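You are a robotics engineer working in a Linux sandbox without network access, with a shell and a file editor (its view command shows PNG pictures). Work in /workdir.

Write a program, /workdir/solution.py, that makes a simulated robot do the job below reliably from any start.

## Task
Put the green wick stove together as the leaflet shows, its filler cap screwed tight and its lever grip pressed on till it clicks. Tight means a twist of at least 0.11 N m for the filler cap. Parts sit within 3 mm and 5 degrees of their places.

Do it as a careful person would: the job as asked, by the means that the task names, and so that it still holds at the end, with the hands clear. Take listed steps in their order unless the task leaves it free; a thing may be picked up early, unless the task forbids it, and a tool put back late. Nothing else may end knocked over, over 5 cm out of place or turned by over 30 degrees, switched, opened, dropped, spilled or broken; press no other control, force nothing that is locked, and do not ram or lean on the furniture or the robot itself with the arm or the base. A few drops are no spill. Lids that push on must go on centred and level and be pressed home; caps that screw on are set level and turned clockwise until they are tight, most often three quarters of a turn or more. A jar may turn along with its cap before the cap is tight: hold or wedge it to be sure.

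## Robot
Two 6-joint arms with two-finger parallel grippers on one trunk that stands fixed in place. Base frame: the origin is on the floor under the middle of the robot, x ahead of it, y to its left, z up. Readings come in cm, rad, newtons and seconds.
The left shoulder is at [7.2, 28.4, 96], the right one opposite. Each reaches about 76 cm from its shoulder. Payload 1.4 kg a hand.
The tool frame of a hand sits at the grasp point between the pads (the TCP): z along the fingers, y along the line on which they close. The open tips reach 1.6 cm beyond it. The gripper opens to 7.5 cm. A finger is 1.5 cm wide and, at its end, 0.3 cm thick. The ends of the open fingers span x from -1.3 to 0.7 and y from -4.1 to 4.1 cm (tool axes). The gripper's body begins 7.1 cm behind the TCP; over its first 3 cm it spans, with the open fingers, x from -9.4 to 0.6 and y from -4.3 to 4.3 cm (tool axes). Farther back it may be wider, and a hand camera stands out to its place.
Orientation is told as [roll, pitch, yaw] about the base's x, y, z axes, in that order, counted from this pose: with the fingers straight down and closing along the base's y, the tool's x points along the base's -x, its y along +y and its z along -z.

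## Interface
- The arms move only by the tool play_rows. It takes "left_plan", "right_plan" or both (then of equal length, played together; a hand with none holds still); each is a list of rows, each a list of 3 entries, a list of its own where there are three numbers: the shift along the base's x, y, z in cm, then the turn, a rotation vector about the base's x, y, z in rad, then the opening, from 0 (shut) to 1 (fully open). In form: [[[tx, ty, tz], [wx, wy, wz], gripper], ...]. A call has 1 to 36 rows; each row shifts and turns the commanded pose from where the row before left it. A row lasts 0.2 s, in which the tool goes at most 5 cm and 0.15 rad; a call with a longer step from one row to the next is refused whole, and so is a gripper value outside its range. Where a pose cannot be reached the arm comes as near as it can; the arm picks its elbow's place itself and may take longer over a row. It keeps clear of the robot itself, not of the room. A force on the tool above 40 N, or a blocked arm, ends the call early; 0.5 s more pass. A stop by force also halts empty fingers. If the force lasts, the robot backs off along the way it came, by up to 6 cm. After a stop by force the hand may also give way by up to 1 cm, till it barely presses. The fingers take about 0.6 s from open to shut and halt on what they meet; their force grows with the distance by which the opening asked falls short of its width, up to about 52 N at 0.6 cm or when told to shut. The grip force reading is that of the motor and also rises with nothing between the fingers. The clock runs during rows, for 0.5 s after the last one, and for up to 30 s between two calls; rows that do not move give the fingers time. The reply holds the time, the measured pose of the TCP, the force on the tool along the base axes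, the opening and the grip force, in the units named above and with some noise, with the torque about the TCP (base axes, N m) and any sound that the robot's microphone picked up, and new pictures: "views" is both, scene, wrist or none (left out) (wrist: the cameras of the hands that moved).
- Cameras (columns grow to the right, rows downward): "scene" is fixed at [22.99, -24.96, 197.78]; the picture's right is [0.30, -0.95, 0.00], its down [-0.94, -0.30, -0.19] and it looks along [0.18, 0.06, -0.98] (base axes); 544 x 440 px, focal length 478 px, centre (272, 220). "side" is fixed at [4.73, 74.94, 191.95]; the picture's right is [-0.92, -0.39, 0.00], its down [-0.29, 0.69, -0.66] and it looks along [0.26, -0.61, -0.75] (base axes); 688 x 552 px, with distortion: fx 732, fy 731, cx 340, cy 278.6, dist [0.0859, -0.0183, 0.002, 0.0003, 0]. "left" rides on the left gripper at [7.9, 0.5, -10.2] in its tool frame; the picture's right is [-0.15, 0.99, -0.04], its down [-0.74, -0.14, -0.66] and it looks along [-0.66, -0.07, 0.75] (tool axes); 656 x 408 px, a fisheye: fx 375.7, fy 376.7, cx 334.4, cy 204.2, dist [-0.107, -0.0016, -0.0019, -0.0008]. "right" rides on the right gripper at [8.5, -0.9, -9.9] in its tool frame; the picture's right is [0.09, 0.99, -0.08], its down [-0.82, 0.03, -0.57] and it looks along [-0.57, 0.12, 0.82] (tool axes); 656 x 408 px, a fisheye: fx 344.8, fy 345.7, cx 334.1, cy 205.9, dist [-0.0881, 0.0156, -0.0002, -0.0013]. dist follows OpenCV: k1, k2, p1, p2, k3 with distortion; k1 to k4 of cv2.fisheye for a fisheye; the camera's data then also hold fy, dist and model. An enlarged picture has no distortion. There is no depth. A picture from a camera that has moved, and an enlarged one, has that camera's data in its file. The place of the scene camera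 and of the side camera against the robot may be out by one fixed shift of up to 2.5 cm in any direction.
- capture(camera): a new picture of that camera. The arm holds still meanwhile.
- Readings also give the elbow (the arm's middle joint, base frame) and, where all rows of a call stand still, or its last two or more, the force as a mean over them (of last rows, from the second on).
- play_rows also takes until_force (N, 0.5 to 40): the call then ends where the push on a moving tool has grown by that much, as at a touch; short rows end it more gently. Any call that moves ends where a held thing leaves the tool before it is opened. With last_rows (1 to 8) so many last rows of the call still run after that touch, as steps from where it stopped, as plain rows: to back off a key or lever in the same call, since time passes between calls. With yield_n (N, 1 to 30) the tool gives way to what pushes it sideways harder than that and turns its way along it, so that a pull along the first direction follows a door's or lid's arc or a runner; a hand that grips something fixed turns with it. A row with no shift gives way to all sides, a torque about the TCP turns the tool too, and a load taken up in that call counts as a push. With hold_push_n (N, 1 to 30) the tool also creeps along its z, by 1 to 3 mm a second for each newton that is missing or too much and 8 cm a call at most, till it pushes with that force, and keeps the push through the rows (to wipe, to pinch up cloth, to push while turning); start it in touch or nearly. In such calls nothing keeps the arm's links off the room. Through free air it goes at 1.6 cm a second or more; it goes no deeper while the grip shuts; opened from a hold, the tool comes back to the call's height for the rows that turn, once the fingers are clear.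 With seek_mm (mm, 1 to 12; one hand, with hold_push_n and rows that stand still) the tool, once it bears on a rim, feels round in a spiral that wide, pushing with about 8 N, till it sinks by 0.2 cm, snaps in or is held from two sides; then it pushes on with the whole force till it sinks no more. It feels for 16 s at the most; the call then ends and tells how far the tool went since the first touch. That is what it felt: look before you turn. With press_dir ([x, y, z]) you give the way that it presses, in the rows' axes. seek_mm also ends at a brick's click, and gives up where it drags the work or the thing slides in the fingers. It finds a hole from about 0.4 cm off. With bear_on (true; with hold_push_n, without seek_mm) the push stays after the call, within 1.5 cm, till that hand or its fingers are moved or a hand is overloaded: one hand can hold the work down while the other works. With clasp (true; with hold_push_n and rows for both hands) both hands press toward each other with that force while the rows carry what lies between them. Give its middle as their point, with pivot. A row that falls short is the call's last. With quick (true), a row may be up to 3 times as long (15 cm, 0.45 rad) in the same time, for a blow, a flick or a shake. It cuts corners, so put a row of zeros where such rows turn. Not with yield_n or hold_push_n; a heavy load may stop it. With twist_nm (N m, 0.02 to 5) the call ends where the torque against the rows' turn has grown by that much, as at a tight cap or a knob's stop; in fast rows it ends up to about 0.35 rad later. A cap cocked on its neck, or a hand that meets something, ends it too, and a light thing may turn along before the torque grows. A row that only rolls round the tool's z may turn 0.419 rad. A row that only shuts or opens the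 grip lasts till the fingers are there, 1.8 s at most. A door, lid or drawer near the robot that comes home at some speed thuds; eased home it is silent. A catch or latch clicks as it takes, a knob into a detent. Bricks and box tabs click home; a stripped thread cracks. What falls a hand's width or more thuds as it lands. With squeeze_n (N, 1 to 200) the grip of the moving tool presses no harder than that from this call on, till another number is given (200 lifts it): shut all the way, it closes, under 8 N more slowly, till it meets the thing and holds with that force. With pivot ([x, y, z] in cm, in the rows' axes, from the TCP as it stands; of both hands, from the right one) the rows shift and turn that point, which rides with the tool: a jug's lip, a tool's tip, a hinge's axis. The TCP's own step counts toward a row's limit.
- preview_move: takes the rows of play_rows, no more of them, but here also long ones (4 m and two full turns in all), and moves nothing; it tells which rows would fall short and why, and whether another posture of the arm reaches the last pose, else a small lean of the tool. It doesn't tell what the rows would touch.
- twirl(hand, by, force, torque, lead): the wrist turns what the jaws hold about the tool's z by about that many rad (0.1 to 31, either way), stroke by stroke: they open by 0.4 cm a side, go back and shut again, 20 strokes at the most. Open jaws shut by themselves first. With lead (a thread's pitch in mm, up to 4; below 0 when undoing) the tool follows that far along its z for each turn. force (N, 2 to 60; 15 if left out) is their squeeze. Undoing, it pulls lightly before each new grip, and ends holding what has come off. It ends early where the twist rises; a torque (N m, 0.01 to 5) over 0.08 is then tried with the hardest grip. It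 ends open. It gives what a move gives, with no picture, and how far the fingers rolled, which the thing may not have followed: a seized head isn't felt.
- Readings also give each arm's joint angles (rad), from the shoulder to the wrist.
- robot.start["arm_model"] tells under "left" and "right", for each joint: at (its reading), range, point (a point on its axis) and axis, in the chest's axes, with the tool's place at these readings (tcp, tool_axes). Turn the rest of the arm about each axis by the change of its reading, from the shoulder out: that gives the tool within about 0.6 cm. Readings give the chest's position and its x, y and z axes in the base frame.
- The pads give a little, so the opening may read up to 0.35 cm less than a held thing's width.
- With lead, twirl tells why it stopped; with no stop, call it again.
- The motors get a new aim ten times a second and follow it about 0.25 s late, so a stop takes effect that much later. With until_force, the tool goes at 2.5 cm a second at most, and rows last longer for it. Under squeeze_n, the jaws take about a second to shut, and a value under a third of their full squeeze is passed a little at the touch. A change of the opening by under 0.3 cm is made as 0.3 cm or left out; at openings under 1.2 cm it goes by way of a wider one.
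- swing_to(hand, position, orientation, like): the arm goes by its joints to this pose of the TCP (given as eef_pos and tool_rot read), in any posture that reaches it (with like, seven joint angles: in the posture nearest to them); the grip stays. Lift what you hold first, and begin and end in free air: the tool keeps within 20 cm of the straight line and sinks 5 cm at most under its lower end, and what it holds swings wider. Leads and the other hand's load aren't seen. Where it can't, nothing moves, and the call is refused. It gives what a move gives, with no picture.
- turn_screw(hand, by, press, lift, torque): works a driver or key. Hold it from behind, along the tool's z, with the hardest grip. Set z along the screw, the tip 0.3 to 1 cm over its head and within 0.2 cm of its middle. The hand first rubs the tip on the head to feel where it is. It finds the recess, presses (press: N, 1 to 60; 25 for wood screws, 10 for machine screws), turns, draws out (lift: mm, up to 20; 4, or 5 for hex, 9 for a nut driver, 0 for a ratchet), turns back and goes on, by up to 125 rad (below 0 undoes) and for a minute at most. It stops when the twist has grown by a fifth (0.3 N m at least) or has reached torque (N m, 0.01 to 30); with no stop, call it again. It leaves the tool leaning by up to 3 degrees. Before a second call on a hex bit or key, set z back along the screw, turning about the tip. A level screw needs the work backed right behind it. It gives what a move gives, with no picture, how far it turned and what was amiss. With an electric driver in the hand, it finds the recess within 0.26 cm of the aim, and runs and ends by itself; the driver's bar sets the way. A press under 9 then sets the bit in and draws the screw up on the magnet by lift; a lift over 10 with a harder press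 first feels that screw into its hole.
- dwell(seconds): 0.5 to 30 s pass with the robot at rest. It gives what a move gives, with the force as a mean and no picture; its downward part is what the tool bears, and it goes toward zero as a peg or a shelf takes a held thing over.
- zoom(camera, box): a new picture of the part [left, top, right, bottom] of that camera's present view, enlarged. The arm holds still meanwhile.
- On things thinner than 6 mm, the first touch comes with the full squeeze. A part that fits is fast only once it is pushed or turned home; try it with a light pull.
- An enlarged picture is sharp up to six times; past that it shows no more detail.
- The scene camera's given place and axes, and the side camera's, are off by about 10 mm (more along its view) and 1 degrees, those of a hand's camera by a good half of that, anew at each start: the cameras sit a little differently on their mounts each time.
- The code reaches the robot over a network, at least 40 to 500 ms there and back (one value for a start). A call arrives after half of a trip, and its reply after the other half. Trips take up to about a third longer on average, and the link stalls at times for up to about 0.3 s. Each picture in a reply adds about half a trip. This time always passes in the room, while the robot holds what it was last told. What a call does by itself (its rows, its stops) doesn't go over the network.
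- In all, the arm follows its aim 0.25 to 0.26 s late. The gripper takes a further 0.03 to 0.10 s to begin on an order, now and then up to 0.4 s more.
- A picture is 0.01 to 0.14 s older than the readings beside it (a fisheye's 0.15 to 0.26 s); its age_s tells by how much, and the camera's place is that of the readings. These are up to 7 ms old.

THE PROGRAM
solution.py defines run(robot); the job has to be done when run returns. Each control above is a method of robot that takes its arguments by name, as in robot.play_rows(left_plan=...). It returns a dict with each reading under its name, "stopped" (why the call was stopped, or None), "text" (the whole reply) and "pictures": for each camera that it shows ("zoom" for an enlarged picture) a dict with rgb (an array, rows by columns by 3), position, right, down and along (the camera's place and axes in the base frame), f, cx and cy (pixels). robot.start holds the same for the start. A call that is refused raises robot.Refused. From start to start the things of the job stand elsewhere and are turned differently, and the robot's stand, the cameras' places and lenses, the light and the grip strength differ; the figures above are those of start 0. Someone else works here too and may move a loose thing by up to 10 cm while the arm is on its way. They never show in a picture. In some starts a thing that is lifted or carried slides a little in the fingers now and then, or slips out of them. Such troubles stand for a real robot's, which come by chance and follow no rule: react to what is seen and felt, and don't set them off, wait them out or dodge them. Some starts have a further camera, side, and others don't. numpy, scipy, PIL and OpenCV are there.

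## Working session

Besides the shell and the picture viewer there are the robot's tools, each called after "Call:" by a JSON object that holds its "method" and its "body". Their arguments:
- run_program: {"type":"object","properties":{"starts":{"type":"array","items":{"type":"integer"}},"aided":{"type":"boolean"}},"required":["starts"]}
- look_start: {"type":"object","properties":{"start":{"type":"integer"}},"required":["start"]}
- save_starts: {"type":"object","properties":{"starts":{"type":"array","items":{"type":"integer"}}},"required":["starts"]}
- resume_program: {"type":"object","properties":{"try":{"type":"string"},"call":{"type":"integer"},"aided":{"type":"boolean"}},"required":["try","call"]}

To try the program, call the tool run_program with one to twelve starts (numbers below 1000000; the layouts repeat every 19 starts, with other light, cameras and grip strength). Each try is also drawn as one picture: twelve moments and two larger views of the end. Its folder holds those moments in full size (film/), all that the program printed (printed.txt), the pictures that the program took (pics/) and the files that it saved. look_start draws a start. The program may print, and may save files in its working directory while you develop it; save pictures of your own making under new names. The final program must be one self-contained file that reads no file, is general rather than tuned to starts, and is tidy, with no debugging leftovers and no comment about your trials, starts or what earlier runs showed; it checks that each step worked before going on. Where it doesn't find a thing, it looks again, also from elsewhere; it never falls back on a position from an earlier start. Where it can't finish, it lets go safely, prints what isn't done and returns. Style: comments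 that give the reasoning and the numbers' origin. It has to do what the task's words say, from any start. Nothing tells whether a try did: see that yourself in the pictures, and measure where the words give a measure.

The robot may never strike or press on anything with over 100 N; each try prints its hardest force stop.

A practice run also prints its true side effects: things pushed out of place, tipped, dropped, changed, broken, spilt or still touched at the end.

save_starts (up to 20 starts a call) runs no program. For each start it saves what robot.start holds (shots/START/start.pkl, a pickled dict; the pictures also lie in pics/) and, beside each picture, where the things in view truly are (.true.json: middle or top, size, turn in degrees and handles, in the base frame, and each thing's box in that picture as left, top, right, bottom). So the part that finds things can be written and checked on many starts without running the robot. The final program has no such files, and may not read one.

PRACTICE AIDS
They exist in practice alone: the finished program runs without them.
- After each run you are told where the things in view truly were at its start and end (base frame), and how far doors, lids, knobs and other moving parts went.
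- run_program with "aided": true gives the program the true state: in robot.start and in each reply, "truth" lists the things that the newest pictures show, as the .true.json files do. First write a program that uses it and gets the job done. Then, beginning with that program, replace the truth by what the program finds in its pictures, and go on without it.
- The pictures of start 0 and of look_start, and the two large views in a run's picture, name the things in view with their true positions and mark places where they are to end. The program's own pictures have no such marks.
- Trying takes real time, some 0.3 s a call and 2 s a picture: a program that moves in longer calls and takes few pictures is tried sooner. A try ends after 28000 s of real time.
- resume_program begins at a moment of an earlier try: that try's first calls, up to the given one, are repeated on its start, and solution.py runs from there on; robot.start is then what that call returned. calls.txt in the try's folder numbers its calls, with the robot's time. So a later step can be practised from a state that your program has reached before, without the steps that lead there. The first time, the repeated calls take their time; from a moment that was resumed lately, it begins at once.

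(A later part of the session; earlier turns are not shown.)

```bash
cd /workdir && cat src/d_view.py src/e_kin.py src/f_parts.py
```

```text
from c_belief import *

# ---------------------------------------------------------------------------
# Pictures, and fitting shapes to the edges in them
# ---------------------------------------------------------------------------

# A step of a fit has nine numbers: shift, turn, scale, and a swelling of the thing's lower and of
# its upper end, which stands for blur, shading and errors of the shape.
STEP = 9


class View:
    """An enlarged picture (they have no distortion) with its camera's pose T."""

    def __init__(self, name, picture, T):
        self.name, self.rgb, self.T = name, picture["rgb"], T
        self.f = picture["f"]
        # The camera's data count from the picture's corner, OpenCV from the first pixel's middle.
        self.centre = np.array([picture["cx"], picture["cy"]]) - 0.5
        self.size = np.array(self.rgb.shape[1::-1])
        self.blurred = {}

    def project(self, points):
        local = (points - self.T[:3, 3]) @ self.T[:3, :3]
        return self.f * local[..., :2] / np.maximum(local[..., 2:], 1e-3) + self.centre

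    def rays(self, pixels):
        flat = (np.asarray(pixels, float) - self.centre) / self.f
        return np.concatenate([flat, np.ones(flat.shape[:-1] + (1,))], -1) @ self.T[:3, :3].T

    def detail(self, place):
        """Pixels to the cm at that place."""
        return self.f / norm(place - self.T[:3, 3])

    def inside(self, pixels, margin=3):
        return np.all((pixels > margin) & (pixels < self.size - 1 - margin), -1)

    def colours(self, pixels, blur):
        level = round(2 * np.log2(blur))
        if level not in self.blurred:
            self.blurred[level] = cv2.GaussianBlur(np.float32(self.rgb), (0, 0), 2 ** (level / 2))
        return cv2.remap(self.blurred[level], np.float32(pixels), None, cv2.INTER_LINEAR,
                         borderMode=cv2.BORDER_REPLICATE)


class Outline:
    """The edges of a thing that a view should show, with the contrast to expect between the
    places `width` pixels to either side of each."""

    def __init__(self, view, thing, others, width=1.0, most=600):
        self.view, self.thing, self.width = view, thing, width
        eye, axes, scene = view.T[:3, 3], thing.T[:3, :3], [thing, *others]
        edges = thing.shape.edges(thing.own(eye), 6 / view.detail(thing.middle))
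        own, along, out = edges
        use = np.flatnonzero(view.inside(view.project(thing.at(own))))
        self.share = len(use) / len(own)
        own, along, out = (column[thinned(use, 2 * most)] for column in edges)
        points = thing.at(own)
        seen = cast(scene, eye, points + 0.015 * out @ axes.T - eye)[0] > 1
        self.share *= seen.sum() / max(len(seen), 1)
        own, along, out, points = own[seen], along[seen], out[seen], points[seen]
        pixels = view.project(points)
        across = unit(view.project(points + 0.01 * along @ axes.T) - pixels)[:, ::-1] * [1, -1]
        sides = np.concatenate([pixels - width * across, pixels + width * across])
        before, after = np.split(tone(cast(scene, eye, view.rays(sides))[1]), 2)
        use = thinned(np.flatnonzero(norm(after - before) > 0.08), most)
        self.own, self.out, self.across = own[use], out[use], across[use]
        self.contrast = (after - before)[use]

    def __len__(self):
        return len(self.own)

    def slopes(self):
        """Pixels by which each point moves across its edge with each number of a step."""
        thing = self.thing
        points, out = thing.at(self.own)[:, None], self.out[:, None] @ thing.T[:3, :3].T
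        lever, high = points - thing.T[:3, 3], self.own[:, 2:, None] / (2 * thing.shape.middle[2])
        motions = np.concatenate([np.eye(3) + 0 * lever, np.cross(np.eye(3), lever),
                                  lever / thing.scale, out * (1 - high), out * high], 1)
        flow = (self.view.project(points + 1e-4 * motions) - self.view.project(points)) / 1e-4
        return np.einsum("nki,ni->nk", flow, self.across)

    def strength(self, before, after, rows=slice(None)):
        """From 0 to 1: how well the colours on two sides of a place suit each edge."""
        step, expected = tone(after) - tone(before), self.contrast[rows]
        size = np.sqrt(np.einsum("...i,...i", step, step)) + 1e-6
        agreement = np.einsum("nki,ni->nk", step, np.float32(unit(expected))) / size
        # A weak expected contrast may be reversed by shadows and reflections; a strong one not.
        floor = np.clip(1.0 - norm(expected) / 0.9, 0.0, 0.6)
        return size / (size + 0.15) * np.clip(2 * agreement, floor[:, None], 1)

    def search(self, reach):
        """The best edge within `reach` pixels of each point: its offset and its strength."""
        pixels = self.view.project(self.thing.at(self.own))
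        stride = max(0.5, reach / 12)
        offsets = np.arange(-14, 15) * stride
        colours = self.view.colours(pixels[:, None] + offsets[:, None] * self.across[:, None],
                                    0.7 if reach < 10 else 1.4)
        slope = norm(colours[:, 2:] - colours[:, :-2])
        strength = self.strength(colours[:, :-4], colours[:, 4:])
        left, middle, right = slope[:, :-2], slope[:, 1:-1], slope[:, 2:]
        offsets = offsets[2:-2]
        strength *= (middle >= left) & (middle > right) & (np.abs(offsets) <= reach)
        best = np.arange(len(pixels)), np.argmax(strength * np.exp(-(offsets / reach) ** 2), 1)
        fraction = (right - left)[best] / (2 * (2 * middle - left - right)[best] + 1e-6)
        return offsets[best[1]] + np.clip(fraction, -0.5, 0.5) * stride, strength[best]

    def scores(self, poses, most):
        """The mean strength of so many of the edges, for each of many trial poses."""
        rows = thinned(np.arange(len(self)), most)
        pixels = self.view.project(apply(poses, self.own[rows] * self.thing.scale)).swapaxes(0, 1)
        aside = self.across[rows, None] * self.width
        before, after = (self.view.colours(pixels + k * aside, self.width / 2) for k in (-1, 1))
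        return np.mean(self.strength(before, after, rows) * self.view.inside(pixels, 0), 0)


def thinned(items, most):
    return items[np.linspace(0, len(items) - 1, min(len(items), most)).astype(int)]


def rough_steps(view, thing, others, doubt):
    """First guesses for a fit: try poses scattered as the doubt allows, then ever closer round
    the best of them. The wider the doubt, the more guesses there are to ask for."""
    variances, axes = np.linalg.eigh(doubt)
    root, random = axes * np.sqrt(np.maximum(variances, 0)), np.random.default_rng(0)
    pixels = np.sqrt(np.mean(norm(Outline(view, thing, others, most=100).slopes() @ root) ** 2))
    for _ in range(int(np.clip(pixels / 6, pixels > 2, 5))):
        best = np.zeros((12, STEP))
        for size in 1.3 / 2.5 ** np.arange(5):
            outline = Outline(view, thing.nudged(root @ best[0]), others,
                              np.clip(size * pixels / 7, 1.5, 10), most=120)
            if size * pixels < 2 or len(outline) < 8:
                break
            trials = np.r_[best, np.repeat(best, 100, 0) + random.normal(0, size, (1200, STEP))]
            scores = outline.scores(nudge(thing.T, (trials @ root.T)[:, :6]), 120)
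            best = trials[np.argsort(0.001 * norm(trials) ** 2 - scores)[:12]]
        yield root @ best[0]


class Fit:
    """A thing drawn onto the edges of one view, from a first step and within a prior doubt.
    The picture's own cost of a step s is s @ information @ s - 2 * pull @ s."""

    def __init__(self, view, thing, others, doubt, step, reaches):
        self.support = self.count = 0
        # Edges are found to half a pixel; shapes are true to about 0.15 mm.
        variance = 0.5 ** 2 + (0.015 * view.detail(thing.middle)) ** 2
        for turn, reach in enumerate(reaches):
            if turn in (0, len(reaches) - 2):
                outline = Outline(view, thing.nudged(step), others)
                if len(outline) < 10:
                    return
            offsets, strength = outline.search(reach)
            J = outline.slopes()
            offsets = offsets + J[:, :7] @ step[:7]
            for _ in range(4):
                weight = strength * (strength > 0.25)
                weight = weight / (1 + ((offsets - J @ step) / (0.4 * reach)) ** 2) ** 2
                # Neighbouring points err alike: all of them count as 25 at the most.
                weight *= min(0.5, 25 / (weight.sum() + 1e-9)) / variance
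                self.information, self.pull = (J.T * weight) @ J, (J.T * weight) @ offsets
                step = self.best_step(doubt)
            outline.thing = thing.nudged(step)
        self.step, self.thing, self.outline = step, outline.thing, outline
        self.count, self.support = len(outline), np.mean(outline.search(2.0)[1] > 0.33)

    def best_step(self, doubt):
        return doubt @ np.linalg.solve(self.information @ doubt + np.eye(STEP), self.pull)

    def surprise(self, doubt):
        """Twice the negative log likelihood of the picture under a doubt, less a constant."""
        return (np.linalg.slogdet(self.information @ doubt + np.eye(STEP))[1]
                - self.pull @ self.best_step(doubt))
from d_view import *

# ---------------------------------------------------------------------------
# The arm's geometry
# ---------------------------------------------------------------------------

FINGERS_DOWN = np.diag([-1.0, 1.0, -1.0])


def hand_axes(yaw, tilt):
    """Jaws closing level; the fingers are raised by `tilt` from straight down toward `yaw`."""
    return about(2, yaw) @ about(1, -np.asarray(tilt)) @ FINGERS_DOWN


class Linkage:
    """Joints: turntable, shoulder, elbow, wrist pitch, wrist yaw, roll. Both arms are counted
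    like the right one (the left one's readings are mirrored), with a straight wrist yaw at 0."""

    def __init__(self, start, side):
        model = start["arm_model"][side]
        used = [0, 1, 3, 4, 5, 6]  # the model's third joint is a dummy
        at, limits, point, axis = (np.array(model[key], float)[used]
                                   for key in ("at", "range", "point", "axis"))
        wrist = point[4] + axis[4] * (axis[4] @ (point[5] - point[4]))
        chest = pose(start["chest position"], np.transpose(start["chest axes"]))
        self.foot = chest @ pose([*point[0, :2], point[1, 2]])
        self.shoulder = norm((point[1] - point[0])[:2])
        upper, fore = point[2] - point[1], point[3] - point[2]
        self.lengths = np.array([norm(upper), norm(fore), norm(wrist - point[3])])
        self.crook = at[2] - np.arccos(unit(upper) @ unit(fore))
        self.tool = np.array(model["tool_axes"]) @ (model["tcp"] - wrist)
        self.limits = limits - np.array([0, 0, 0, 0, np.pi / 2, 0])[:, None]

    def chain(self, q):
        """The tool's pose, and a point on and the direction of each joint's axis."""
        table = about(2, q[..., 0])
        out, across = table[..., 0], table[..., 1]
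        leans = np.cumsum(q[..., 1:4], -1) - [0, self.crook, 0]
        points = [0 * out, self.shoulder * out]
        for i, length in enumerate(self.lengths):
            lean = leans[..., i, None]
            points.append(points[-1] + length * (np.sin(lean) * out + np.cos(lean) * UP))
        wrist = table @ about(1, leans[..., 2])
        R = wrist @ about(0, q[..., 4]) @ about(2, q[..., 5])
        axes = [table[..., 2], across, across, across, wrist[..., 0], R[..., 2]]
        return (pose(points[-1] + R @ self.tool, R), np.stack(points + points[-1:], -2),
                np.stack(axes, -2))

    def forward(self, q):
        return self.chain(q)[0]

    def inverse(self, T):
        """The elbow-up joint angles for tool poses; a straight elbow where they are too far."""
        R = T[..., :3, :3]
        wrist = T[..., :3, 3] - R @ self.tool
        q0 = np.arctan2(wrist[..., 1], wrist[..., 0])
        R = about(2, -q0) @ R
        lean = np.arctan2(R[..., 0, 2], R[..., 2, 2]) % (2 * np.pi)
        upper, fore, last = self.lengths
        out = norm(wrist[..., :2]) - self.shoulder - last * np.sin(lean)
        high = wrist[..., 2] - last * np.cos(lean)
        cosine = (out ** 2 + high ** 2 - upper ** 2 - fore ** 2) / (2 * upper * fore)
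        bend = np.arccos(np.clip(cosine, -1, 1))
        q1 = np.arctan2(out, high) - np.arctan2(fore * np.sin(bend), upper + fore * np.cos(bend))
        q2 = bend + self.crook
        return np.stack([q0, q1, q2, lean - q1 - q2, -np.arcsin(np.clip(R[..., 1, 2], -1, 1)),
                         np.arctan2(R[..., 1, 0], R[..., 1, 1])], -1)

    def leeway(self, q):
        """Radians left to the nearest joint limit. An elbow within 0.2 rad of straight counts
        as one too, since the arm can't correct its reach there."""
        room = np.minimum(q - self.limits[:, 0], self.limits[:, 1] - q).min(-1)
        return np.minimum(room, q[..., 2] - self.crook - 0.2)

    def torques(self, q, force, point):
        """What the joints give (N m) to exert a force at a point of the tool."""
        T, points, axes = self.chain(q)
        return np.sum(axes * np.cross(apply(T, [point]) - points, force), -1) / 100

    def sag(self, q):
        """How far the links hang below their motors. The masses (kg) are rough; the give per
        N m and the slack were fitted to hand-camera fixes on the tank."""
        T, points, axes = self.chain(q)
        ends = np.concatenate([points[..., 1:, :], apply(T, [[-4.4, 0, -4.6]])], -2)
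        mass = np.array([0, 1.5, 1.0, 0.47, 0.4, 0.6])[:, None]
        beyond = np.triu(np.ones((6, 6)))
        lever = beyond @ (mass * (points + ends) / 2) - beyond @ mass * points
        torque = np.sum(axes * np.cross(lever, -0.0981 * UP), -1)
        return DEG * (torque * [0, 0.04, 0, 0.4, 0.2, 0]
                      + np.tanh(torque / 0.05) * [0, 0, 0, 0.06, 0.11, 0])
from e_kin import *

# ---------------------------------------------------------------------------
# The stove's parts and what else stands about. The sizes were measured in close-up pictures and
# hold for a tank 24 cm across; one common scale for them all is found at each start. Every
# origin is the middle of the underside, and the tank's x points along its lever.
# ---------------------------------------------------------------------------

TUBES = circle(3.8, 8, 1.2, 22.5 * DEG)  # where the wicks' feet end up
SOCKETS = circle(9.5, 3, 5.5, 30 * DEG)  # and the posts'
NECK, PIN = np.array([0, 9.6, 8.8]), np.array([14.2, 0, 8.2])  # their tops
PLATE = 9.42  # the floor of the burner plate
RACK_HOLES = {
    "long rack": [(x, y, 0.6) for x in (-5.4, -1.8, 1.8, 5.4) for y in (-2.0, 2.0)],
    "short rack": [(x, 0, 0.6) for x in (-4.5, 0, 4.5)],
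}


def rod(radius, length, colour):
    return Shape(lathe([(0, 0), (radius - 0.16, 0), (radius, 0.3), (radius, length - 0.3),
                        (radius - 0.16, length), (0, length)], colour))


def sleeve(inner, outer, height, colour, rim):
    return Shape(lathe([(inner, 0), (outer, 0), (outer, height), (inner, height), (inner, 0)],
                       colour, colours={2: rim}, blind=(0, 4)))


def fin(angle):
    side = [(7.0, 0), (10.4, 0), (10.4, 2.75), (4.0, 2.75), (4.0, 2.0)]
    return block([about(2, angle) @ [r, y, z] for r, z in side for y in (-0.28, 0.28)], BLACK)


def leaflet():
    """A card that leans back by 30 degrees, with the three darkest of its pictures."""
    lean = about(1, 30 * DEG)
    pictures = [circle(size, 12)[:, ::-1] * [1, 1, squat] + [0, y, z] for y, z, size, squat in
                ((14.8, 21.3, 3.9, 0.74), (-5.0, 4.2, 2.9, 1.15), (-15.2, 4.4, 3.4, 1.0))]
    card = np.array(list(itertools.product([0], (-20.8, 20.8), (0, 29.4))))
    return Shape(block(np.r_[card, card + [0.1, 0, 0]] @ lean.T, PAPER),
                 *[block(np.r_[p, p - [0.02, 0, 0]] @ lean.T, GREEN) for p in pictures])


SHAPES = {
    "tank": Shape(
        lathe([(11.935, 0), (11.935, 4.72), (11.29, 5.49), (0, 5.49)], GREEN, blind=(0,)),
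        lathe([(0, 9.0), (6.69, 9.0), (6.69, 10.2), (6.43, 10.2), (6.43, PLATE), (0, PLATE)],
              IRON, colours={1: BLACK, 3: BLACK}),
        lathe([(0.955, 5.49), (0.955, 8.8), (0.79, 8.8), (0, 8.8)], BRASS, NECK, {2: IRON}),
        lathe([(0.35, 6.8), (0.35, 8.0), (0.25, 8.2), (0, 8.2)], STEEL, PIN, blind=(1,)),
        box((3, 15.2), (-0.85, 0.85), (6.5, 6.8), STEEL),
        *[lathe([(0.75, PLATE), (0.75, 10.2), (0.6, 10.2), (0.6, 9.43), (0, 9.43)], IRON, at,
                {1: STEEL, 3: BLACK}, blind=(3,)) for at in TUBES],
        *[lathe([(0.75, 5.49), (0.75, 9.0)], IRON, at, blind=(0, 1)) for at in TUBES],
        *[lathe([(1.04, 5.49), (1.04, 8.5), (0.78, 8.5), (0.78, 5.5), (0, 5.5)], GREEN, at,
                {1: PALE_GREEN, 3: BLACK}, blind=(3,)) for at in SOCKETS]),
    "grip": Shape(lathe([(0, 0.01), (0.49, 0.01), (0.79, 0), (1.09, 2.4), (0.79, 2.8), (0, 2.8)],
                        RED, colours={0: BLACK})),
    "cap": Shape(lathe([(0, 0), (1.58, 0), (1.58, 1.9), (0, 1.9)], BRASS)),
    "wick": rod(0.45, 11.0, COTTON),
    "narrow sleeve": sleeve(2.7, 2.84, 8.0, TIN, COTTON),
    "spreader": Shape(lathe([(0, 0.8), (3.1, 0.8), (3.1, 1.04), (0.7, 1.24), (0.7, 2.64),
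                             (0.5, 2.87), (0, 2.87)], IRON, colours={3: BLACK}),
                      lathe([(0, 0), (2.4, 0), (2.4, 0.8)], IRON, blind=(2,))),
    "wide sleeve": sleeve(4.78, 4.93, 9.0, TIN, COTTON),
    "shield": sleeve(5.95, 6.1, 10.0, GREEN, PALE_GREEN),
    "post": rod(0.59, 14.5, BLACK),
    "ring": Shape(lathe([(6.38, 1.4), (11.02, 1.4), (11.02, 2.9), (10.76, 2.9), (10.76, 1.8),
                         (6.38, 1.8), (6.38, 1.4)], GREEN, colours={2: PALE_GREEN}, blind=(6,)),
                  *[lathe([(0.59, 1.8), (0, 1.9)], STEEL, at) for at in SOCKETS],
                  *[lathe([(0, 0), (1.05, 0), (1.05, 1.4)], GREEN, at, blind=(2,))
                    for at in SOCKETS]),
    "stand": Shape(lathe([(7.0, 0), (8.1, 0), (8.1, 0.6), (7.0, 0.6), (7.0, 0)], BLACK,
                         blind=(4,)), *[fin((45 + 90 * k) * DEG) for k in range(4)]),
    "long rack": Shape(box((-7.25, 7.25), (-3.75, 3.75), (0, 4.5), OAK)),
    "short rack": Shape(box((-6.75, 6.75), (-3.0, 3.0), (0, 4.5), OAK)),
    "leaflet": leaflet(),
}
# How often a shape repeats in a full turn about its z; the others are round.
SYMMETRY = {"tank": 1, "leaflet": 1, "long rack": 2, "short rack": 2, "ring": 3, "stand": 4}
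```

```bash
cd /workdir && cat src/g_arm.py src/h_world.py
```

```text
from f_parts import *

# ---------------------------------------------------------------------------
# An arm: where it truly is, and how to get it somewhere
# ---------------------------------------------------------------------------

FULL_GAP = 7.5
# Sections through a finger, from pictures of it: z, x from and to, y from and to its inner face.
FINGER = np.array([(-5.8, -8.85, 0.56, 0.4, 2.7), (-3.8, -4.39, 0.55, 0.24, 1.9),
                   (-1.16, -1.94, 0.53, 0.08, 0.79), (1.55, -0.57, 0.55, 0.0, 0.3)])


class Trouble(Exception):
    """A step didn't work out."""


@functools.lru_cache(64)
def hand_shape(gap):
    pieces = [block([(x, side * (gap / 2 + y), section[0]) for section in pair
                     for x in section[1:3] for y in section[3:]], BLACK)
              for side in (-1, 1) for pair in zip(FINGER, FINGER[1:])]
    half = max(4.5, gap / 2 + 2.9)
    return Shape(*pieces, box((-9.4, 0.6), (-half, half), (-9.2, -5.8), BLACK, edges=False))


@functools.lru_cache(64)
def hand_balls(gap):
    """The hand as rows of x, y, z and radius: motor, camera and its stalk, body, fingers."""
    balls = [(-4.4, 0, z, 3.2) for z in (-11, -14, -17)] + [(9.6, 0, -12, 2.2), (8.4, 0, -10.5, 1.6)]
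    balls += [(x, 0, -12.2, 1.2) for x in (0, 2, 4, 6)]
    half = max(3.2, gap / 2 + 1.6)
    balls += [(x, y, -7.7, 1.6) for x in np.linspace(-8, -0.8, 4) for y in np.linspace(-half, half, 4)]
    for z in (1.42, 0.9, 0.3, -0.4, -1.16, -2, -2.9, -3.8, -4.8, -5.8):
        x0, x1, y0, y1 = (np.interp(z, FINGER[:, 0], column) for column in FINGER.T[1:])
        r = (y1 - y0) / 2
        balls += [(x, side * (gap / 2 + y0 + r), z, r)
                  for x in np.linspace(x0 + r, x1 - r, 3 if z > -4 else 4) for side in (-1, 1)]
    return np.array(balls)


def camera_pose(picture):
    axes = np.transpose([picture["right"], picture["down"], picture["along"]])
    return pose(picture["position"], rot(rotvec(axes)))


class Arm:
    """The readings come from the motors. The true tool pose T follows from them with the arm's
    foot, its joints' zeros and a little play in each joint, all unknowns of the belief."""

    PLAY = np.diag(np.square([0.0012, 0.001, 0.0012, 0.0022, 0.0022, 0.002]))  # scatter of fixes
    LASH = 0.0015  # rad by which the turntable trails its motor, which no weight takes up

    def __init__(self, world, side):
        start, belief = world.robot.start, world.belief
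        self.world, self.side, self.belief = world, side, belief
        self.outward = 1 if side == "left" else -1
        self.linkage = Linkage(start, side)
        self.foot = Frame(belief, None, self.linkage.foot, spread(0.75, 0.012))
        self.zeros, self.play = belief.take(spread(0.03, 0.03)), belief.take(self.PLAY)
        self.held, self.lash, self.q = None, 0.0, None
        self.read(start)
        mount = inv(self.as_read(self.q)) @ camera_pose(start["pictures"][side])
        self.camera = Frame(belief, self, mount, spread(0.5, 0.009))
        self.opening = FULL_GAP
        # The soft joints trail their command: in free air by `droop`, and by more under a force.
        self.command, self.droop = self.as_read(self.q), np.zeros(6)

    def read(self, reply):
        axes = Rotation.from_euler("xyz", reply[self.side + "_tool_rot"]).as_matrix()
        tool = pose(reply[self.side + "_eef_pos"], axes @ FINGERS_DOWN)
        q = self.linkage.inverse(inv(self.linkage.foot) @ tool)
        if self.q is not None:
            self.lash = np.clip(self.lash - (q[0] - self.q[0]), -self.LASH, self.LASH)
            self.belief.fade(self.play, np.exp(-0.003 - norm(q - self.q) / 0.8), self.PLAY)
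        self.q, self.links = q, q + self.linkage.sag(q) + [self.lash, 0, 0, 0, 0, 0]
        self.gap = reply[self.side + "_finger_gap"]
        self.force = np.array(reply[self.side + "_ft_force"], float)
        self.moment = np.array(reply[self.side + "_moment"], float)

    def as_read(self, q):
        return self.linkage.foot @ self.linkage.forward(q)

    @property
    def angles(self):
        return self.links + self.belief.x[self.zeros] + self.belief.x[self.play]

    @property
    def T(self):
        return self.foot.T @ self.linkage.forward(self.angles)

    def twists(self):
        J, foot = self.foot.twists(), self.foot.T
        _, points, axes = self.linkage.chain(self.angles)
        J[:, self.play] = J[:, self.zeros] = turning(axes @ foot[:3, :3].T, apply(foot, points))
        return J

    def joints(self, T):
        """The readings at which the tool truly is at T."""
        q = self.linkage.inverse(inv(self.foot.T) @ T) - (self.angles - self.links)
        return q - self.linkage.sag(q) - [self.lash, 0, 0, 0, 0, 0]

    def leeway(self, T):
        straight = self.linkage.inverse(inv(self.foot.T) @ T)[..., 2] - self.linkage.crook - 0.2
        return np.minimum(self.linkage.leeway(self.joints(T)), straight)

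    def balls(self, q, on_tool):
        """Centres and radii for the links and for balls that ride on the tool, at readings q."""
        tool, points, _ = self.linkage.chain(q + self.angles - self.q)
        mix = np.maximum(0, 1 - np.abs(np.r_[np.linspace(1.4, 3, 9), 3.5][:, None] - np.arange(6)))
        centres = np.concatenate([mix @ points, apply(tool, on_tool[:, :3])], -2)
        return apply(self.foot.T, centres), np.r_[np.full(len(mix), 4.8), on_tool[:, 3]]

    @property
    def lead(self):
        return self.linkage.inverse(inv(self.linkage.foot) @ self.command) - self.q

    @property
    def strain(self):
        """The cm by which the tool would move if nothing held it back."""
        return between(self.as_read(self.q), self.as_read(self.q + self.lead - self.droop))[:3]

    def play_rows(self, commands, rest=1, **options):
        """Command these poses, one in each row, and add some still rows."""
        commands = [self.command, *commands]
        commands = np.array(commands + commands[-1:] * rest)
        for first in range(0, len(commands) - 1, 36):
            batch = commands[first:first + 37]
            rows = [[step[:3], step[3:], float(self.opening / FULL_GAP)]
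                    for step in between(batch[:-1], batch[1:]).tolist()]
            reply = self.world.call("play_rows", **{self.side + "_plan": rows}, **options)
            self.command = batch[-1]
            if reply["stopped"] or "out of reach" in reply["text"]:
                self.command, self.droop = self.as_read(self.q), np.zeros(6)
                raise Trouble(reply["stopped"] or f"the {self.side} arm fell short")

    def follow(self, path, pace, **options):
        """Go through the readings in `path` at `pace` cm a row, easing in and out."""
        path = np.concatenate([[self.q], np.reshape(path, (-1, 6))]) + self.lead
        fine = np.concatenate([np.linspace(a, b, 20) for a, b in zip(path, path[1:])])
        steps = between(self.as_read(fine[:-1]), self.as_read(fine[1:]))
        # 36 cm to the radian keeps a turn within its limit as long as a shift is.
        way = np.r_[0, np.cumsum(np.maximum(norm(steps[:, :3]), 36 * norm(steps[:, 3:])))]
        ease = [0.3, 0.6] if way[-1] > 2 * pace else []
        rows = np.cumsum(ease + [1] * int(way[-1] / pace + 1 - 2 * sum(ease)) + ease[::-1])
        stops = np.transpose([np.interp(rows / rows[-1] * way[-1], way, joint) for joint in fine.T])
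        self.play_rows(self.as_read(stops), **options)

    def slide(self, T, pace=1.5, **options):
        """Go in a straight line."""
        line = nudge(self.T, np.linspace(0, between(self.T, T), 6)[1:])
        self.follow(self.joints(line), pace, **options)

    def relax(self):
        """Take the strain out of the joints."""
        self.follow(self.q + self.droop - self.lead, 2.0)

    def settle(self, T, within, point=(0, 0, 0), tries=8):
        """Friction leaves the soft joints a little off their aim: correct until that point of
        the tool is within so many cm of where T puts it. Returns how far off it is."""
        for turn in range(tries + 1):
            miss = norm((apply(self.T, point) - apply(T, point)) * [1, 1, 0.5])
            miss = max(miss, 6 * norm(between(self.T, T)[3:]))
            if miss < within * (1 + 0.15 * turn) or turn == tries:
                return miss
            if turn and norm(self.strain) > 2.2:
                self.relax()
                raise Trouble(f"something is in the {self.side} hand's way")
            self.follow(self.joints(T), 2.0)

    def set_gap(self, gap, **options):
        self.opening = float(np.clip(gap, 0, FULL_GAP))
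        self.play_rows([], rest=2, **options)
from g_arm import *

# ---------------------------------------------------------------------------
# The room as the cameras have shown it
# ---------------------------------------------------------------------------

# The robot's own shelf and mast, measured in the scene camera's pictures.
TRUNK = Thing("trunk", Shape(box((-6.5, 17), (-44, 44), (79, 89), BLACK, edges=False),
                             box((-6.5, 1), (-3.5, 3.5), (89, 170), BLACK, edges=False)), np.eye(4))
NO_SLACK = np.zeros((6, 6))


class Part(Thing):
    """A thing whose pose is a frame of the belief."""

    def __init__(self, world, name, parent, T, doubt):
        self.world, self.name, self.shape = world, name, SHAPES[name]
        self.frame = Frame(world.belief, parent, inv(parent.T) @ T, doubt)
        self.seat = None  # its place on the tank, once it has been put there

    @property
    def T(self):
        return self.frame.T

    @property
    def scale(self):
        return 1.0 if self.name == "leaflet" else self.world.scale


class World:
    def __init__(self, robot):
        self.robot, self.belief, self.parts, self.heard = robot, Belief(), [], ""
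        # Only where the search begins: a table of the usual height, parts of about their size.
        self.table = Frame(self.belief, None, pose([0, 0, 74]), spread([0, 0, 1.2], 0))
        self.size = self.belief.take(spread([0.04, 0, 0], 0)).start
        self.arms = [Arm(self, "left"), Arm(self, "right")]
        self.cameras = {arm.side: arm.camera for arm in self.arms}
        for name in sorted({"scene", "side"} & set(robot.start["pictures"])):
            given = camera_pose(robot.start["pictures"][name])
            self.cameras[name] = Frame(self.belief, None, given, spread(1.8, 0.018))

    @property
    def scale(self):
        return 0.96 + self.belief.x[self.size]

    @property
    def fixed(self):
        return list(self.cameras)[2:]

    @property
    def level(self):
        return self.table.T[2, 3]

    def call(self, control, **arguments):
        reply = getattr(self.robot, control)(**arguments)
        self.heard = reply["text"]
        for arm in self.arms:
            arm.read(reply)
        return reply

    def other(self, arm):
        return self.arms[arm is self.arms[0]]

    def named(self, *names):
        return [part for part in self.parts if part.name in names]

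    def add(self, name, parent, T, doubt):
        self.parts.append(Part(self, name, parent, T, doubt))
        return self.parts[-1]

    def things(self, *without):
        return [TRUNK] + [part.placed(part.T) for part in self.parts if part not in without]

    def scenery(self, *without):
        """All that can hide something from a camera."""
        things = self.things(*without)
        for arm in self.arms:
            things.append(Balls(*arm.balls(arm.q, hand_balls(0)[:4])))
            things.append(Thing("hand", hand_shape(round(arm.gap, 1)), arm.T))
            if arm.held and arm.held.radius > 4:  # between the pads it lies in deep shadow
                things.append(Balls(apply(arm.T, [(0, 0, 0.4)]), np.array([1.7])))
        return things

    def zoom(self, name, window):
        picture = self.robot.zoom(camera=name, box=[float(edge) for edge in window])
        return View(name, picture["pictures"]["zoom"], self.cameras[name].T)

    def close_up(self, name, points, margin=0.02):
        """An enlarged view of these points with `margin` rad to spare; None if out of sight."""
        lens = self.robot.start["pictures"][name]
        size = np.array(lens["rgb"].shape[1::-1])
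        local = apply(inv(self.cameras[name].T), points)
        off_axis = np.minimum(np.arctan2(norm(local[:, :2]), local[:, 2]), 1.3)
        if lens.get("model") == "fisheye":
            off_axis *= 1 + lens["dist"][0] * off_axis ** 2
        else:
            off_axis = np.tan(off_axis)
        pixels = lens["f"] * off_axis[:, None] * unit(local[:, :2]) + [lens["cx"], lens["cy"]]
        low, high = np.maximum(pixels.min(0), 0), np.minimum(pixels.max(0), size)
        if np.any(high < low + 2):
            return None
        # No finer than the sixfold that is sharp, nor than the shapes are true (14 cm a picture).
        half = max(np.max(high - low) / 2 + margin * lens["f"], size.min() / 12,
                   7 * lens["f"] / np.median(norm(local)))
        middle = (low + high) / 2
        return self.zoom(name, [*np.maximum(middle - half, 0), *np.minimum(middle + half, size)])

    def sensitivity(self, camera, part):
        """How the step of a part as a camera sees it depends on the belief."""
        J = part.frame.twists() - camera.twists()
        H = np.concatenate([J[:3] + np.cross(J[3:].T, part.T[:3, 3]).T, J[3:], 0 * J[:3]])
        H[6, self.size] = part.name != "leaflet"
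        return H

    def doubt(self, view, part, slack=NO_SLACK):
        """The covariance of that step, if the part may have moved by `slack` on its parent."""
        H = self.sensitivity(self.cameras[view.name], part)
        own = H[:, part.frame.slot]
        swelling = 0.02 + 0.4 / view.detail(part.middle)
        return (H @ self.belief.P @ H.T + own @ slack @ own.T
                + np.diag(np.square([0.012] * 3 + [0.0007] * 3 + [0.001] + [swelling] * 2)))

    def absorb(self, view, part, fit):
        """The iterated Kalman update from one fit."""
        belief, camera = self.belief, self.cameras[view.name]
        x, T, scale = belief.x.copy(), part.T, part.scale
        for _ in range(3):
            back = view.T @ inv(camera.T)
            axes = np.eye(STEP)
            axes[:3, :3] = axes[3:6, 3:6] = back[:3, :3]
            H, doubt = axes @ self.sensitivity(camera, part), axes @ self.doubt(view, part) @ axes.T
            base = np.r_[between(T, back @ part.T), part.scale - scale, 0, 0] - H @ (belief.x - x)
            gain = belief.P @ H.T @ np.linalg.inv(fit.information @ doubt + np.eye(STEP))
            belief.x = x + gain @ (fit.pull - fit.information @ base)
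        belief.P -= gain @ (fit.information @ H @ belief.P)
        belief.P = (belief.P + belief.P.T) / 2
        view.T = camera.T

    def match(self, view, part, slack):
        """The best fit of a part near where it is believed; None if it can't be seen there."""
        view.T = self.cameras[view.name].T
        thing, others, doubt = part.placed(part.T), self.scenery(part), self.doubt(view, part, slack)
        outline = Outline(view, thing, others, most=150)
        if len(outline) < 15 or outline.share < 0.12:
            return None
        fit = Fit(view, thing, others, doubt, np.zeros(STEP), (6, 4, 3, 2, 2))
        for step in rough_steps(view, thing, others, doubt) if fit.support < 0.85 else ():
            found = Fit(view, thing, others, doubt, step, (9, 6, 4, 3, 2, 2))
            if found.support > fit.support + 0.04 and found.count > fit.count / 2:
                fit = found
            if fit.support > 0.8:
                break
        return fit

    def sight(self, view, part, slack=NO_SLACK, need=0.55):
        """Learn from a view of a part, which may have moved by `slack`. True if the picture
        bears it out, False if it doesn't, None if the part is hidden from this camera."""
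        fit = view and self.match(view, part, slack)
        if fit is None:
            return None
        if fit.support < need:
            return False
        if fit.surprise(self.doubt(view, part, slack)) + 4 < fit.surprise(self.doubt(view, part)):
            if fit.support < 0.65 or (fit.outline.share < 0.25 and fit.count < 150):
                return None  # too poor a glimpse to prove a move
            part.frame.loosen(slack)
        self.absorb(view, part, fit)
        return True
```

```bash
cd /workdir && cat src/i_hunt.py src/j_route.py src/k_survey.py
```

```text
from h_world import *

# ---------------------------------------------------------------------------
# Finding things whose place isn't known
# ---------------------------------------------------------------------------

WORK_AREA = np.array([(14.0, -84.0), (80.0, 78.0)])  # what the two arms can reach of a table
VIVID = {"cap": BRASS, "grip": RED}
ON_TABLE = spread([0.7, 0.7, 0.01], [0.001, 0.001, 0.1])


def lying(name):
    """The pose of a round part on its side, over the point that it lies on."""
    shape = SHAPES[name]
    taper = 7 * DEG if name == "grip" else 0
    T = pose(axes=about(1, np.pi / 2 - taper)) @ pose(-shape.middle)
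    return shifted(T, -UP * apply(T, shape.extent)[:, 2].min())


def headings(name, rest):
    """Yaws so close together that no edge moves by more than 1.2 cm from one to the next."""
    standing = abs(rest[2, 2]) > 0.9
    if standing and name not in SYMMETRY:
        return [0.0]
    if name == "leaflet":  # it faces its reader
        return np.arange(-0.35, 0.36, 0.05)
    period = 2 * np.pi / (SYMMETRY[name] if standing else 1 if name in ("grip", "cap") else 2)
    count = int(period * max(SHAPES[name].radius, 2.5) / 1.2) + 1
    return np.arange(count) * period / count


def guises(name):
    """The shapes to look for. A rack is told best with its rods: mostly wicks, or mostly posts.
    The tint of the wicks here lets a few posts among them pass."""
    if name not in RACK_HOLES:
        return [SHAPES[name]]
    return [Shape(*SHAPES[name].bodies, *[lathe([(r, 4.5), (r, top), (0, top)], tint, at, blind=(0,))
                                          for at in RACK_HOLES[name]])
            for r, top, tint in ((0.48, 11.5, 1.25 * np.array(OAK)), (0.59, 15.0, BLACK))]


def lattice(low, high, gap):
    return np.stack(np.meshgrid(*map(np.arange, low, high, [gap, gap])), -1).reshape(-1, 2)


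def hue(tones):
    return tones - np.mean(tones, -1, keepdims=True)


class Hunt:
    """The search of one view for a part that rests on the table somewhere in an area."""

    def __init__(self, world, view, part, area):
        self.world, self.view, self.part, self.area = world, view, part, area
        view.T, self.others = world.cameras[view.name].T, world.scenery(part)
        places = self.open_places(area, 3.0, 0.0)
        self.wood = np.median(self.tones(places), 0) if len(places) else tone(WOOD)

    def tones(self, places):
        return tone(self.view.colours(self.view.project(places)[None], 1.4)[0])

    def open_places(self, area, gap, height):
        """Places so high over the table that are in the picture and not behind a known thing."""
        places = np.insert(lattice(*area, gap), 2, self.world.level + height, 1)
        places, eye = places[self.view.inside(self.view.project(places))], self.view.T[:3, 3]
        return places[cast(self.others, eye, places - eye)[0] > 1]

    def candidates(self, rest, yaws, area, keep):
        """The poses whose edges suit the picture best; `rest` is how the part lies."""
        view, part, found = self.view, self.part, []
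        tiles = np.ceil((area[1] - area[0]) / 24).astype(int)
        size = (area[1] - area[0]) / tiles
        middle = part.placed(rest).middle
        for tile in np.ndindex(*tiles):
            places = self.open_places(area[0] + size * (np.array(tile) + [[0], [1]]), 0.55, middle[2])
            if part.name in VIVID and len(places):
                own = hue(tone(VIVID[part.name]) - tone(WOOD))
                places = places[hue(self.tones(places) - self.wood) @ own > 0.35 * own @ own]
            for yaw in yaws if len(places) else ():
                T = upright(places.mean(0) - UP * middle[2], yaw) @ pose(-middle * [1, 1, 0]) @ rest
                outline = Outline(view, part.placed(T), [], 0.35 * view.detail(T[:3, 3]), most=100)
                if len(outline) < 12:
                    continue
                poses = shifted(T, places - places.mean(0))
                poses = poses[np.argsort(-outline.scores(poses, 17))[:200]]
                scores = outline.scores(poses, 100)
                for _ in range(3):
                    best = poses[scores.argmax()]
                    found.append((scores.max(), best))
                    scores = scores * (norm(poses[:, :3, 3] - best[:3, 3]) > 1.5)
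        chosen = []
        for _, T in sorted(found, key=lambda item: -item[0]):
            rivals = sum(norm(T[:3, 3] - other[:3, 3]) < 2.5 for other in chosen)
            if len(chosen) < keep and rivals < min(len(yaws), 4):
                chosen.append(T)
        return chosen

    def merit(self, fit):
        """How sure a find is: the support of its edges, less what speaks against it."""
        view, thing = self.view, fit.thing
        corners, border = view.project(thing.at(thing.shape.extent)), 2 * view.detail(thing.middle)
        low, high = corners.min(0) - border, corners.max(0) + border
        pixels = lattice(low, high, np.max(high - low) / 50)
        pixels = pixels[view.inside(pixels)]
        (depth, tint), (behind, _) = (cast(things, view.T[:3, 3], view.rays(pixels))
                                      for things in ([thing], self.others))
        own, bare = depth < behind, np.isinf(np.minimum(depth, behind))
        if own.sum() < 5 or bare.sum() < 5:
            return 0.0
        tones = tone(view.colours(pixels[None], 1.0)[0])
        ground = np.percentile(tones[bare], 65, 0)
        expected = np.median(tone(tint[own]), 0) - tone(WOOD)
        off = np.median(tones[own], 0) - ground - expected
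        # The allowances are twice the scatter of true finds; strong colours scatter more.
        against = [norm(hue(off)) - 0.15 - 0.5 * norm(hue(expected)), (abs(off.mean()) - 0.45) / 2,
                   norm(hue(ground - self.wood)) - 0.1, np.mean(self.wood - ground) - 0.4,
                   0.45 - fit.outline.share]
        return fit.support - np.sum(np.maximum(against, 0))

    def finds(self, rests, within=None):
        """Merits and poses, the best first."""
        world, part, finds = self.world, self.part, [(0.0, self.part.T)]
        for rest in (pose(T[:3, 3] * part.scale, T[:3, :3]) for T in rests):
            area = self.area if within is None else within
            if part.name == "tank":  # nearly round: first its place, then its turn
                for T in self.candidates(rest, [0], area, 1):
                    area = T[:2, 3] + [[-3.5], [3.5]]
            for T in self.candidates(rest, headings(part.name, rest), area, 12):
                part.frame.put(world.table, T, ON_TABLE)
                fit = world.match(self.view, part, NO_SLACK)
                if fit and fit.count:
                    finds.append((self.merit(fit), nudge(T, fit.step[:6] * [1, 1, 0, 0, 0, 1])))
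        return sorted(finds, key=lambda find: -find[0])
from i_hunt import *

# ---------------------------------------------------------------------------
# Moving an arm through free air
# ---------------------------------------------------------------------------

LEEWAY = 0.08  # rad kept from joint limits: the command lies up to that far from the reading
BERTH = 2.5  # cm kept from all things on the way, about thrice the arm's lag across its path


def load_balls(arm):
    """The hand and what it holds."""
    balls = hand_balls(round(arm.gap, 1))
    if arm.held:
        skin = apply(inv(arm.T), arm.held.at(arm.held.shape.skin(2.0)))
        balls = np.r_[balls, np.insert(skin, 3, 0.0, 1)]
    return balls


def obstacles(world, arm):
    other = world.other(arm)
    return world.things(arm.held) + [Balls(*other.balls(other.q, hand_balls(round(other.gap, 1))))]


def room(world, arm, q, enough, things=None, balls=None):
    """The free space round the arm at readings q."""
    centres, radii = arm.balls(q, load_balls(arm) if balls is None else balls)
    return np.minimum(clearance(things or obstacles(world, arm), centres, radii, enough),
                      np.min(centres[..., 2] - radii, -1) - world.level)


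def route(world, arm, goal, berth):
    """Readings to go through: the shortest way along a random road map, checked lazily."""
    things, balls = obstacles(world, arm), load_balls(arm)
    random = np.random.default_rng(0)
    along = np.clip(random.uniform(-0.3, 1.3, (900, 1)), 0, 1)
    detour = random.normal([0, 0, 7, 0, 0, 0], [7, 7, 6, 0.1, 0.1, 0.25], (900, 6))
    tools = nudge(arm.as_read(arm.q + along * (goal - arm.q)), detour * random.uniform(0.2, 1.8, (900, 1)))
    nodes = arm.linkage.inverse(inv(arm.linkage.foot) @ tools)
    nodes = np.r_[[arm.q, goal], nodes[arm.linkage.leeway(nodes) > LEEWAY][:250]]
    free = room(world, arm, nodes, berth, things, balls)
    nodes = nodes[(free > berth - 0.01) | (np.arange(len(nodes)) < 2)]
    marks = apply(arm.as_read(nodes), [(0, 0, 4), (10, 0, -12), (-9, 0, -8)]).reshape(-1, 9)
    lengths = cdist(marks, marks) / np.sqrt(3) + 2  # each corner costs 2 cm

    @functools.lru_cache(None)
    def clear(a, b):
        q = np.linspace(nodes[a], nodes[b], int(lengths[a, b] / 1.2) + 3)
        # Near its ends the way may be as tight as they are.
        near_ends = free[:2] - 0.2 + 0.12 * cdist(apply(arm.as_read(q), (0, 0, 4)), marks[:2, :3])
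        return np.all(room(world, arm, q, berth, things, balls) >= np.minimum(near_ends.min(1), berth))

    for _ in range(600):
        before = dijkstra(lengths, indices=1, return_predecessors=True)[1]
        if before[0] < 0:
            break
        way = [0]
        while way[-1] != 1:
            way.append(before[way[-1]])
        blocked = next((leg for leg in zip(way, way[1:]) if not clear(*leg)), None)
        if blocked is None:
            return nodes[way[1:]]
        lengths[blocked] = lengths[blocked[::-1]] = np.inf
    if berth > 1.5:
        return route(world, arm, goal, berth / 2)
    raise Trouble(f"the {arm.side} arm has no free way")


def travel(world, arm, T, berth=BERTH):
    arm.follow(route(world, arm, arm.joints(T), berth), 3.0 if arm.held else 4.0)
    arm.droop = arm.lead


def aimed(arm, place, target):
    """Tool poses at these places whose camera looks at the target, between the fingers."""
    mount, yaw, tilt = arm.camera.local, bearing(target - place), 0.0
    for _ in range(6):
        camera = pose(place, hand_axes(yaw, tilt + 0 * yaw)) @ mount
        tilt = tilt + 1.2 * (np.arcsin(unit(target - camera[..., :3, 3])[..., 2])
                             - np.arcsin(camera[..., 2, 2]))
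    return pose(place, hand_axes(yaw, tilt))


def park(world, arm):
    """Out to the side and a little back, where the arm hides nothing of the table."""
    angle = arm.outward * 1.85
    T = arm.linkage.foot @ pose(polar(26, angle, 7), hand_axes(angle, 0.35))
    if norm(between(arm.T, T)[:3]) > 5:
        travel(world, arm, T)


def viewpoints(world, arm, target, berth, things=None):
    """Tool poses that have the target well in view, with the free space round each."""
    random, foot, count = np.random.default_rng(1), arm.linkage.foot[:3, 3], 2500
    places = foot * [1, 1, 0] + polar(random.uniform(18, 58, count),
                                      bearing(target - foot) + random.uniform(-1.2, 1.2, count),
                                      world.level + random.uniform(15, 36, count))
    poses = nudge(aimed(arm, places, target), random.normal(0, [0, 0, 0, 0.2, 0.2, 0.35], (count, 6)))
    poses = np.r_[[arm.T], poses]
    x, y, z = apply(inv(poses @ arm.camera.local), target).T
    poses = poses[(np.abs(x) < 0.6 * z) & (np.abs(y / z + 0.15) < 0.25) & (z > 24)]
    poses = poses[arm.leeway(poses) > 0.15][:400]
    free = room(world, arm, arm.joints(poses), berth + 3, things)
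    return poses[free > berth], free[free > berth]


def varied(arm, poses, count):
    """So many of the poses, as different from each other as can be, from the outside in."""
    q, chosen = arm.joints(poses) * [2, 2, 1, 1, 1, 0.7], []
    for _ in range(min(count, len(poses))):
        chosen.append(cdist(q, np.r_[[q.mean(0)], q[chosen]]).min(1).argmax())
    return poses[sorted(chosen, key=lambda index: -arm.outward * q[index, 0])]


def watch(world, arm, target, busy):
    """Keep out of the way of the other arm, which is to go through the tool poses `busy`, and
    have the camera on the target from the side of the last of them, whose own sees no depth."""
    worker = world.other(arm)
    stops = worker.joints(np.array(busy))
    way = np.concatenate([np.linspace(a, b, 5) for a, b in zip(stops, np.roll(stops, 1, 0))])
    centres, radii = worker.balls(way, np.array([(0, 0, -9, 11.0), (0, 0, 1, 7.0)]))
    things = obstacles(world, arm) + [Balls(centres.reshape(-1, 3), np.tile(radii, len(way)))]
    poses, free = viewpoints(world, arm, target, 3.5, things)
    if not len(poses):
        return park(world, arm)
    rays = (poses @ arm.camera.local)[:, :3, 3] - target
    hand = Thing("hand", hand_shape(2.0), busy[-1])
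    in_sight = cast(world.things(worker.held) + [hand], target, rays)[0] > 1
    merit = (in_sight + np.minimum(np.abs(unit(rays) @ busy[-1][:3, 1]), 0.7) + 0.05 * free
             - 0.004 * norm(rays) + 0.2 * (norm(between(arm.T, poses)) < 1e-6))
    if norm(between(arm.T, poses[merit.argmax()])) > 1e-6:
        travel(world, arm, poses[merit.argmax()])
from j_route import *

# ---------------------------------------------------------------------------
# The first look round, and getting to know the robot's own errors
# ---------------------------------------------------------------------------

ANYWHERE = spread([2.5, 2.5, 0.01], [0.001, 0.001, 0.15])
IN_RACK = spread([0.08, 0.08, 0.05], [0.02, 0.02, 0])  # the holes are wider than the rods
SURE = 0.62  # the merit that true finds pass in a close-up


def panorama(world, name):
    """All that a fixed camera sees, three times as sharp: nine enlarged pictures joined."""
    third = np.array(world.robot.start["pictures"][name]["rgb"].shape[1::-1]) / 3
    tiles = [world.zoom(name, [*third * tile, *third * tile + third]) for tile in np.ndindex(3, 3)]
    f = np.median([tile.f for tile in tiles])
    low = f * np.min([-(tile.centre + 0.5) / tile.f for tile in tiles], 0)
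    high = f * np.max([(tile.size - tile.centre - 0.5) / tile.f for tile in tiles], 0)
    width, height = np.round(high - low).astype(int)
    rgb = np.zeros((height, width, 3), np.uint8)
    for tile in tiles:
        placing = np.c_[np.eye(2) * f / tile.f, -low - 0.5 - tile.centre * f / tile.f]
        cv2.warpAffine(np.ascontiguousarray(tile.rgb), placing, (width, height), rgb,
                       borderMode=cv2.BORDER_TRANSPARENT)
    return View(name, dict(rgb=rgb, f=f, cx=-low[0], cy=-low[1]), tiles[0].T)


def around(place, reach):
    return place[:2] + np.array([[-reach], [reach]])


def spot(world, view, part, rests, area):
    """Search a view for a part and check the best finds in a close-up; whether it was found."""
    checked = []
    for merit, T in Hunt(world, view, part, area).finds(rests):
        thing = part.placed(T)
        if merit < max([0.45] + [best - 0.25 for best, _ in checked]) or len(checked) > 2:
            break
        if all(norm(thing.middle - part.placed(old).middle) > 2 for _, old in checked):
            close = world.close_up(view.name, thing.at(part.shape.extent), 0.03) or view
            checked.append(Hunt(world, close, part, area).finds(rests, around(thing.middle, 1.6))[0])
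    merit, T = max(checked, key=lambda find: find[0], default=(0, None))
    if merit < SURE:
        return False
    part.frame.put(world.table, T, ANYWHERE)
    if part.name != "leaflet":
        world.sight(world.close_up(view.name, part.at(part.shape.extent)), part)
    return True


def sweep(world, area):
    """Views of an area from the hands' cameras, for what the fixed ones don't show."""
    for arm in world.arms:
        foot = arm.linkage.foot[:3, 3]
        for y in np.arange(area[0, 1] + 10, area[1, 1], 25):
            target = np.array([area[:, 0].mean(), y, world.level])
            for T in varied(arm, viewpoints(world, arm, target, 6)[0], 2) if abs(y - foot[1]) < 45 else ():
                travel(world, arm, T, 5)
                view = world.close_up(arm.side, target + circle(20, 8))
                if view:
                    yield view
        park(world, arm)


def check_cameras(world, tank):
    """Tie the fixed cameras to the tank, and do without a side camera that doesn't show it."""
    for name in world.fixed:
        view = world.close_up(name, tank.at(tank.shape.extent), 0.06)
        if not world.sight(view, tank, need=0.7) and name == "side":
            del world.cameras[name]


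def calibrate(world, arm, tank):
    """The hands are read some degrees off. Views of the tank from many postures tell by what."""
    for turn, T in enumerate(varied(arm, viewpoints(world, arm, tank.middle, 7)[0], 9)):
        travel(world, arm, T, 6)
        view = world.close_up(arm.side, tank.at(tank.shape.extent), 0.12 if turn < 2 else 0.03)
        # The filter's first steps are too long for its linear model: trust them less.
        world.belief.fade(arm.play, 0, arm.PLAY * max(1, 4 - turn) ** 2)
        world.sight(view, tank, need=0.7)
        world.belief.fade(arm.play, 0, arm.PLAY)
    park(world, arm)


def fill(world, rack, cameras):
    """Stand a rod in each hole; for each, how much more it looks like a post than a wick."""
    holes, leads = rack.at(RACK_HOLES[rack.name]), []
    views = [world.close_up(name, np.r_[holes, holes + 15 * UP]) for name in cameras]
    for hole in holes:
        leads.append(0.0)
        for view, name in itertools.product(filter(None, views), ("post", "wick")):
            thing = Thing(name, SHAPES[name], pose(hole), world.scale)
            outline = Outline(view, thing, world.scenery())
            if len(outline) > 8:
                leads[-1] += np.mean(outline.search(5)[1]) * (1 if name == "post" else -1)
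    return {world.add("post" if lead > 0 else "wick", rack.frame, pose(hole), IN_RACK): lead
            for hole, lead in zip(holes, leads)}


def survey(world):
    for arm in world.arms:
        park(world, arm)
    names = ["tank", "ring", "stand", "shield", "wide sleeve", "leaflet", "narrow sleeve",
             "long rack", "short rack", "spreader", "grip", "cap"]  # the plainest to see first
    missing, rods = [Part(world, name, world.table, np.eye(4), ANYWHERE) for name in names], {}

    def find(view, part):
        area = WORK_AREA + [35 * (part.name == "leaflet"), 0]
        for part.shape in guises(part.name):
            if spot(world, view, part, [lying("grip") if part.name == "grip" else np.eye(4)], area):
                part.shape = SHAPES[part.name]
                world.parts.append(part)
                missing.remove(part)
                return True

    def search(views):
        for view in views if missing else ():
            for part in list(missing):
                if find(view, part) and part.name in RACK_HOLES:
                    rods.update(fill(world, part, sorted({view.name, *world.fixed})))
                if part.name == "tank" and part not in missing:
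                    check_cameras(world, part)
            if all(part.name == "leaflet" for part in missing):
                return missing.clear()

    search(panorama(world, name) for name in ("scene", "side") if name in world.fixed)
    tank = world.named("tank")[0]
    for arm in world.arms:
        calibrate(world, arm, tank)
    search(sweep(world, WORK_AREA))
    for rank, part in enumerate(sorted(rods, key=rods.get, reverse=True)):
        part.name = "post" if rank < len(SOCKETS) else "wick"
        part.shape = SHAPES[part.name]
    feet = [part.at(part.shape.extent)[:, :2] for part in world.parts]
    world.top = ConvexHull(np.concatenate(feet)).equations
    return missing
```

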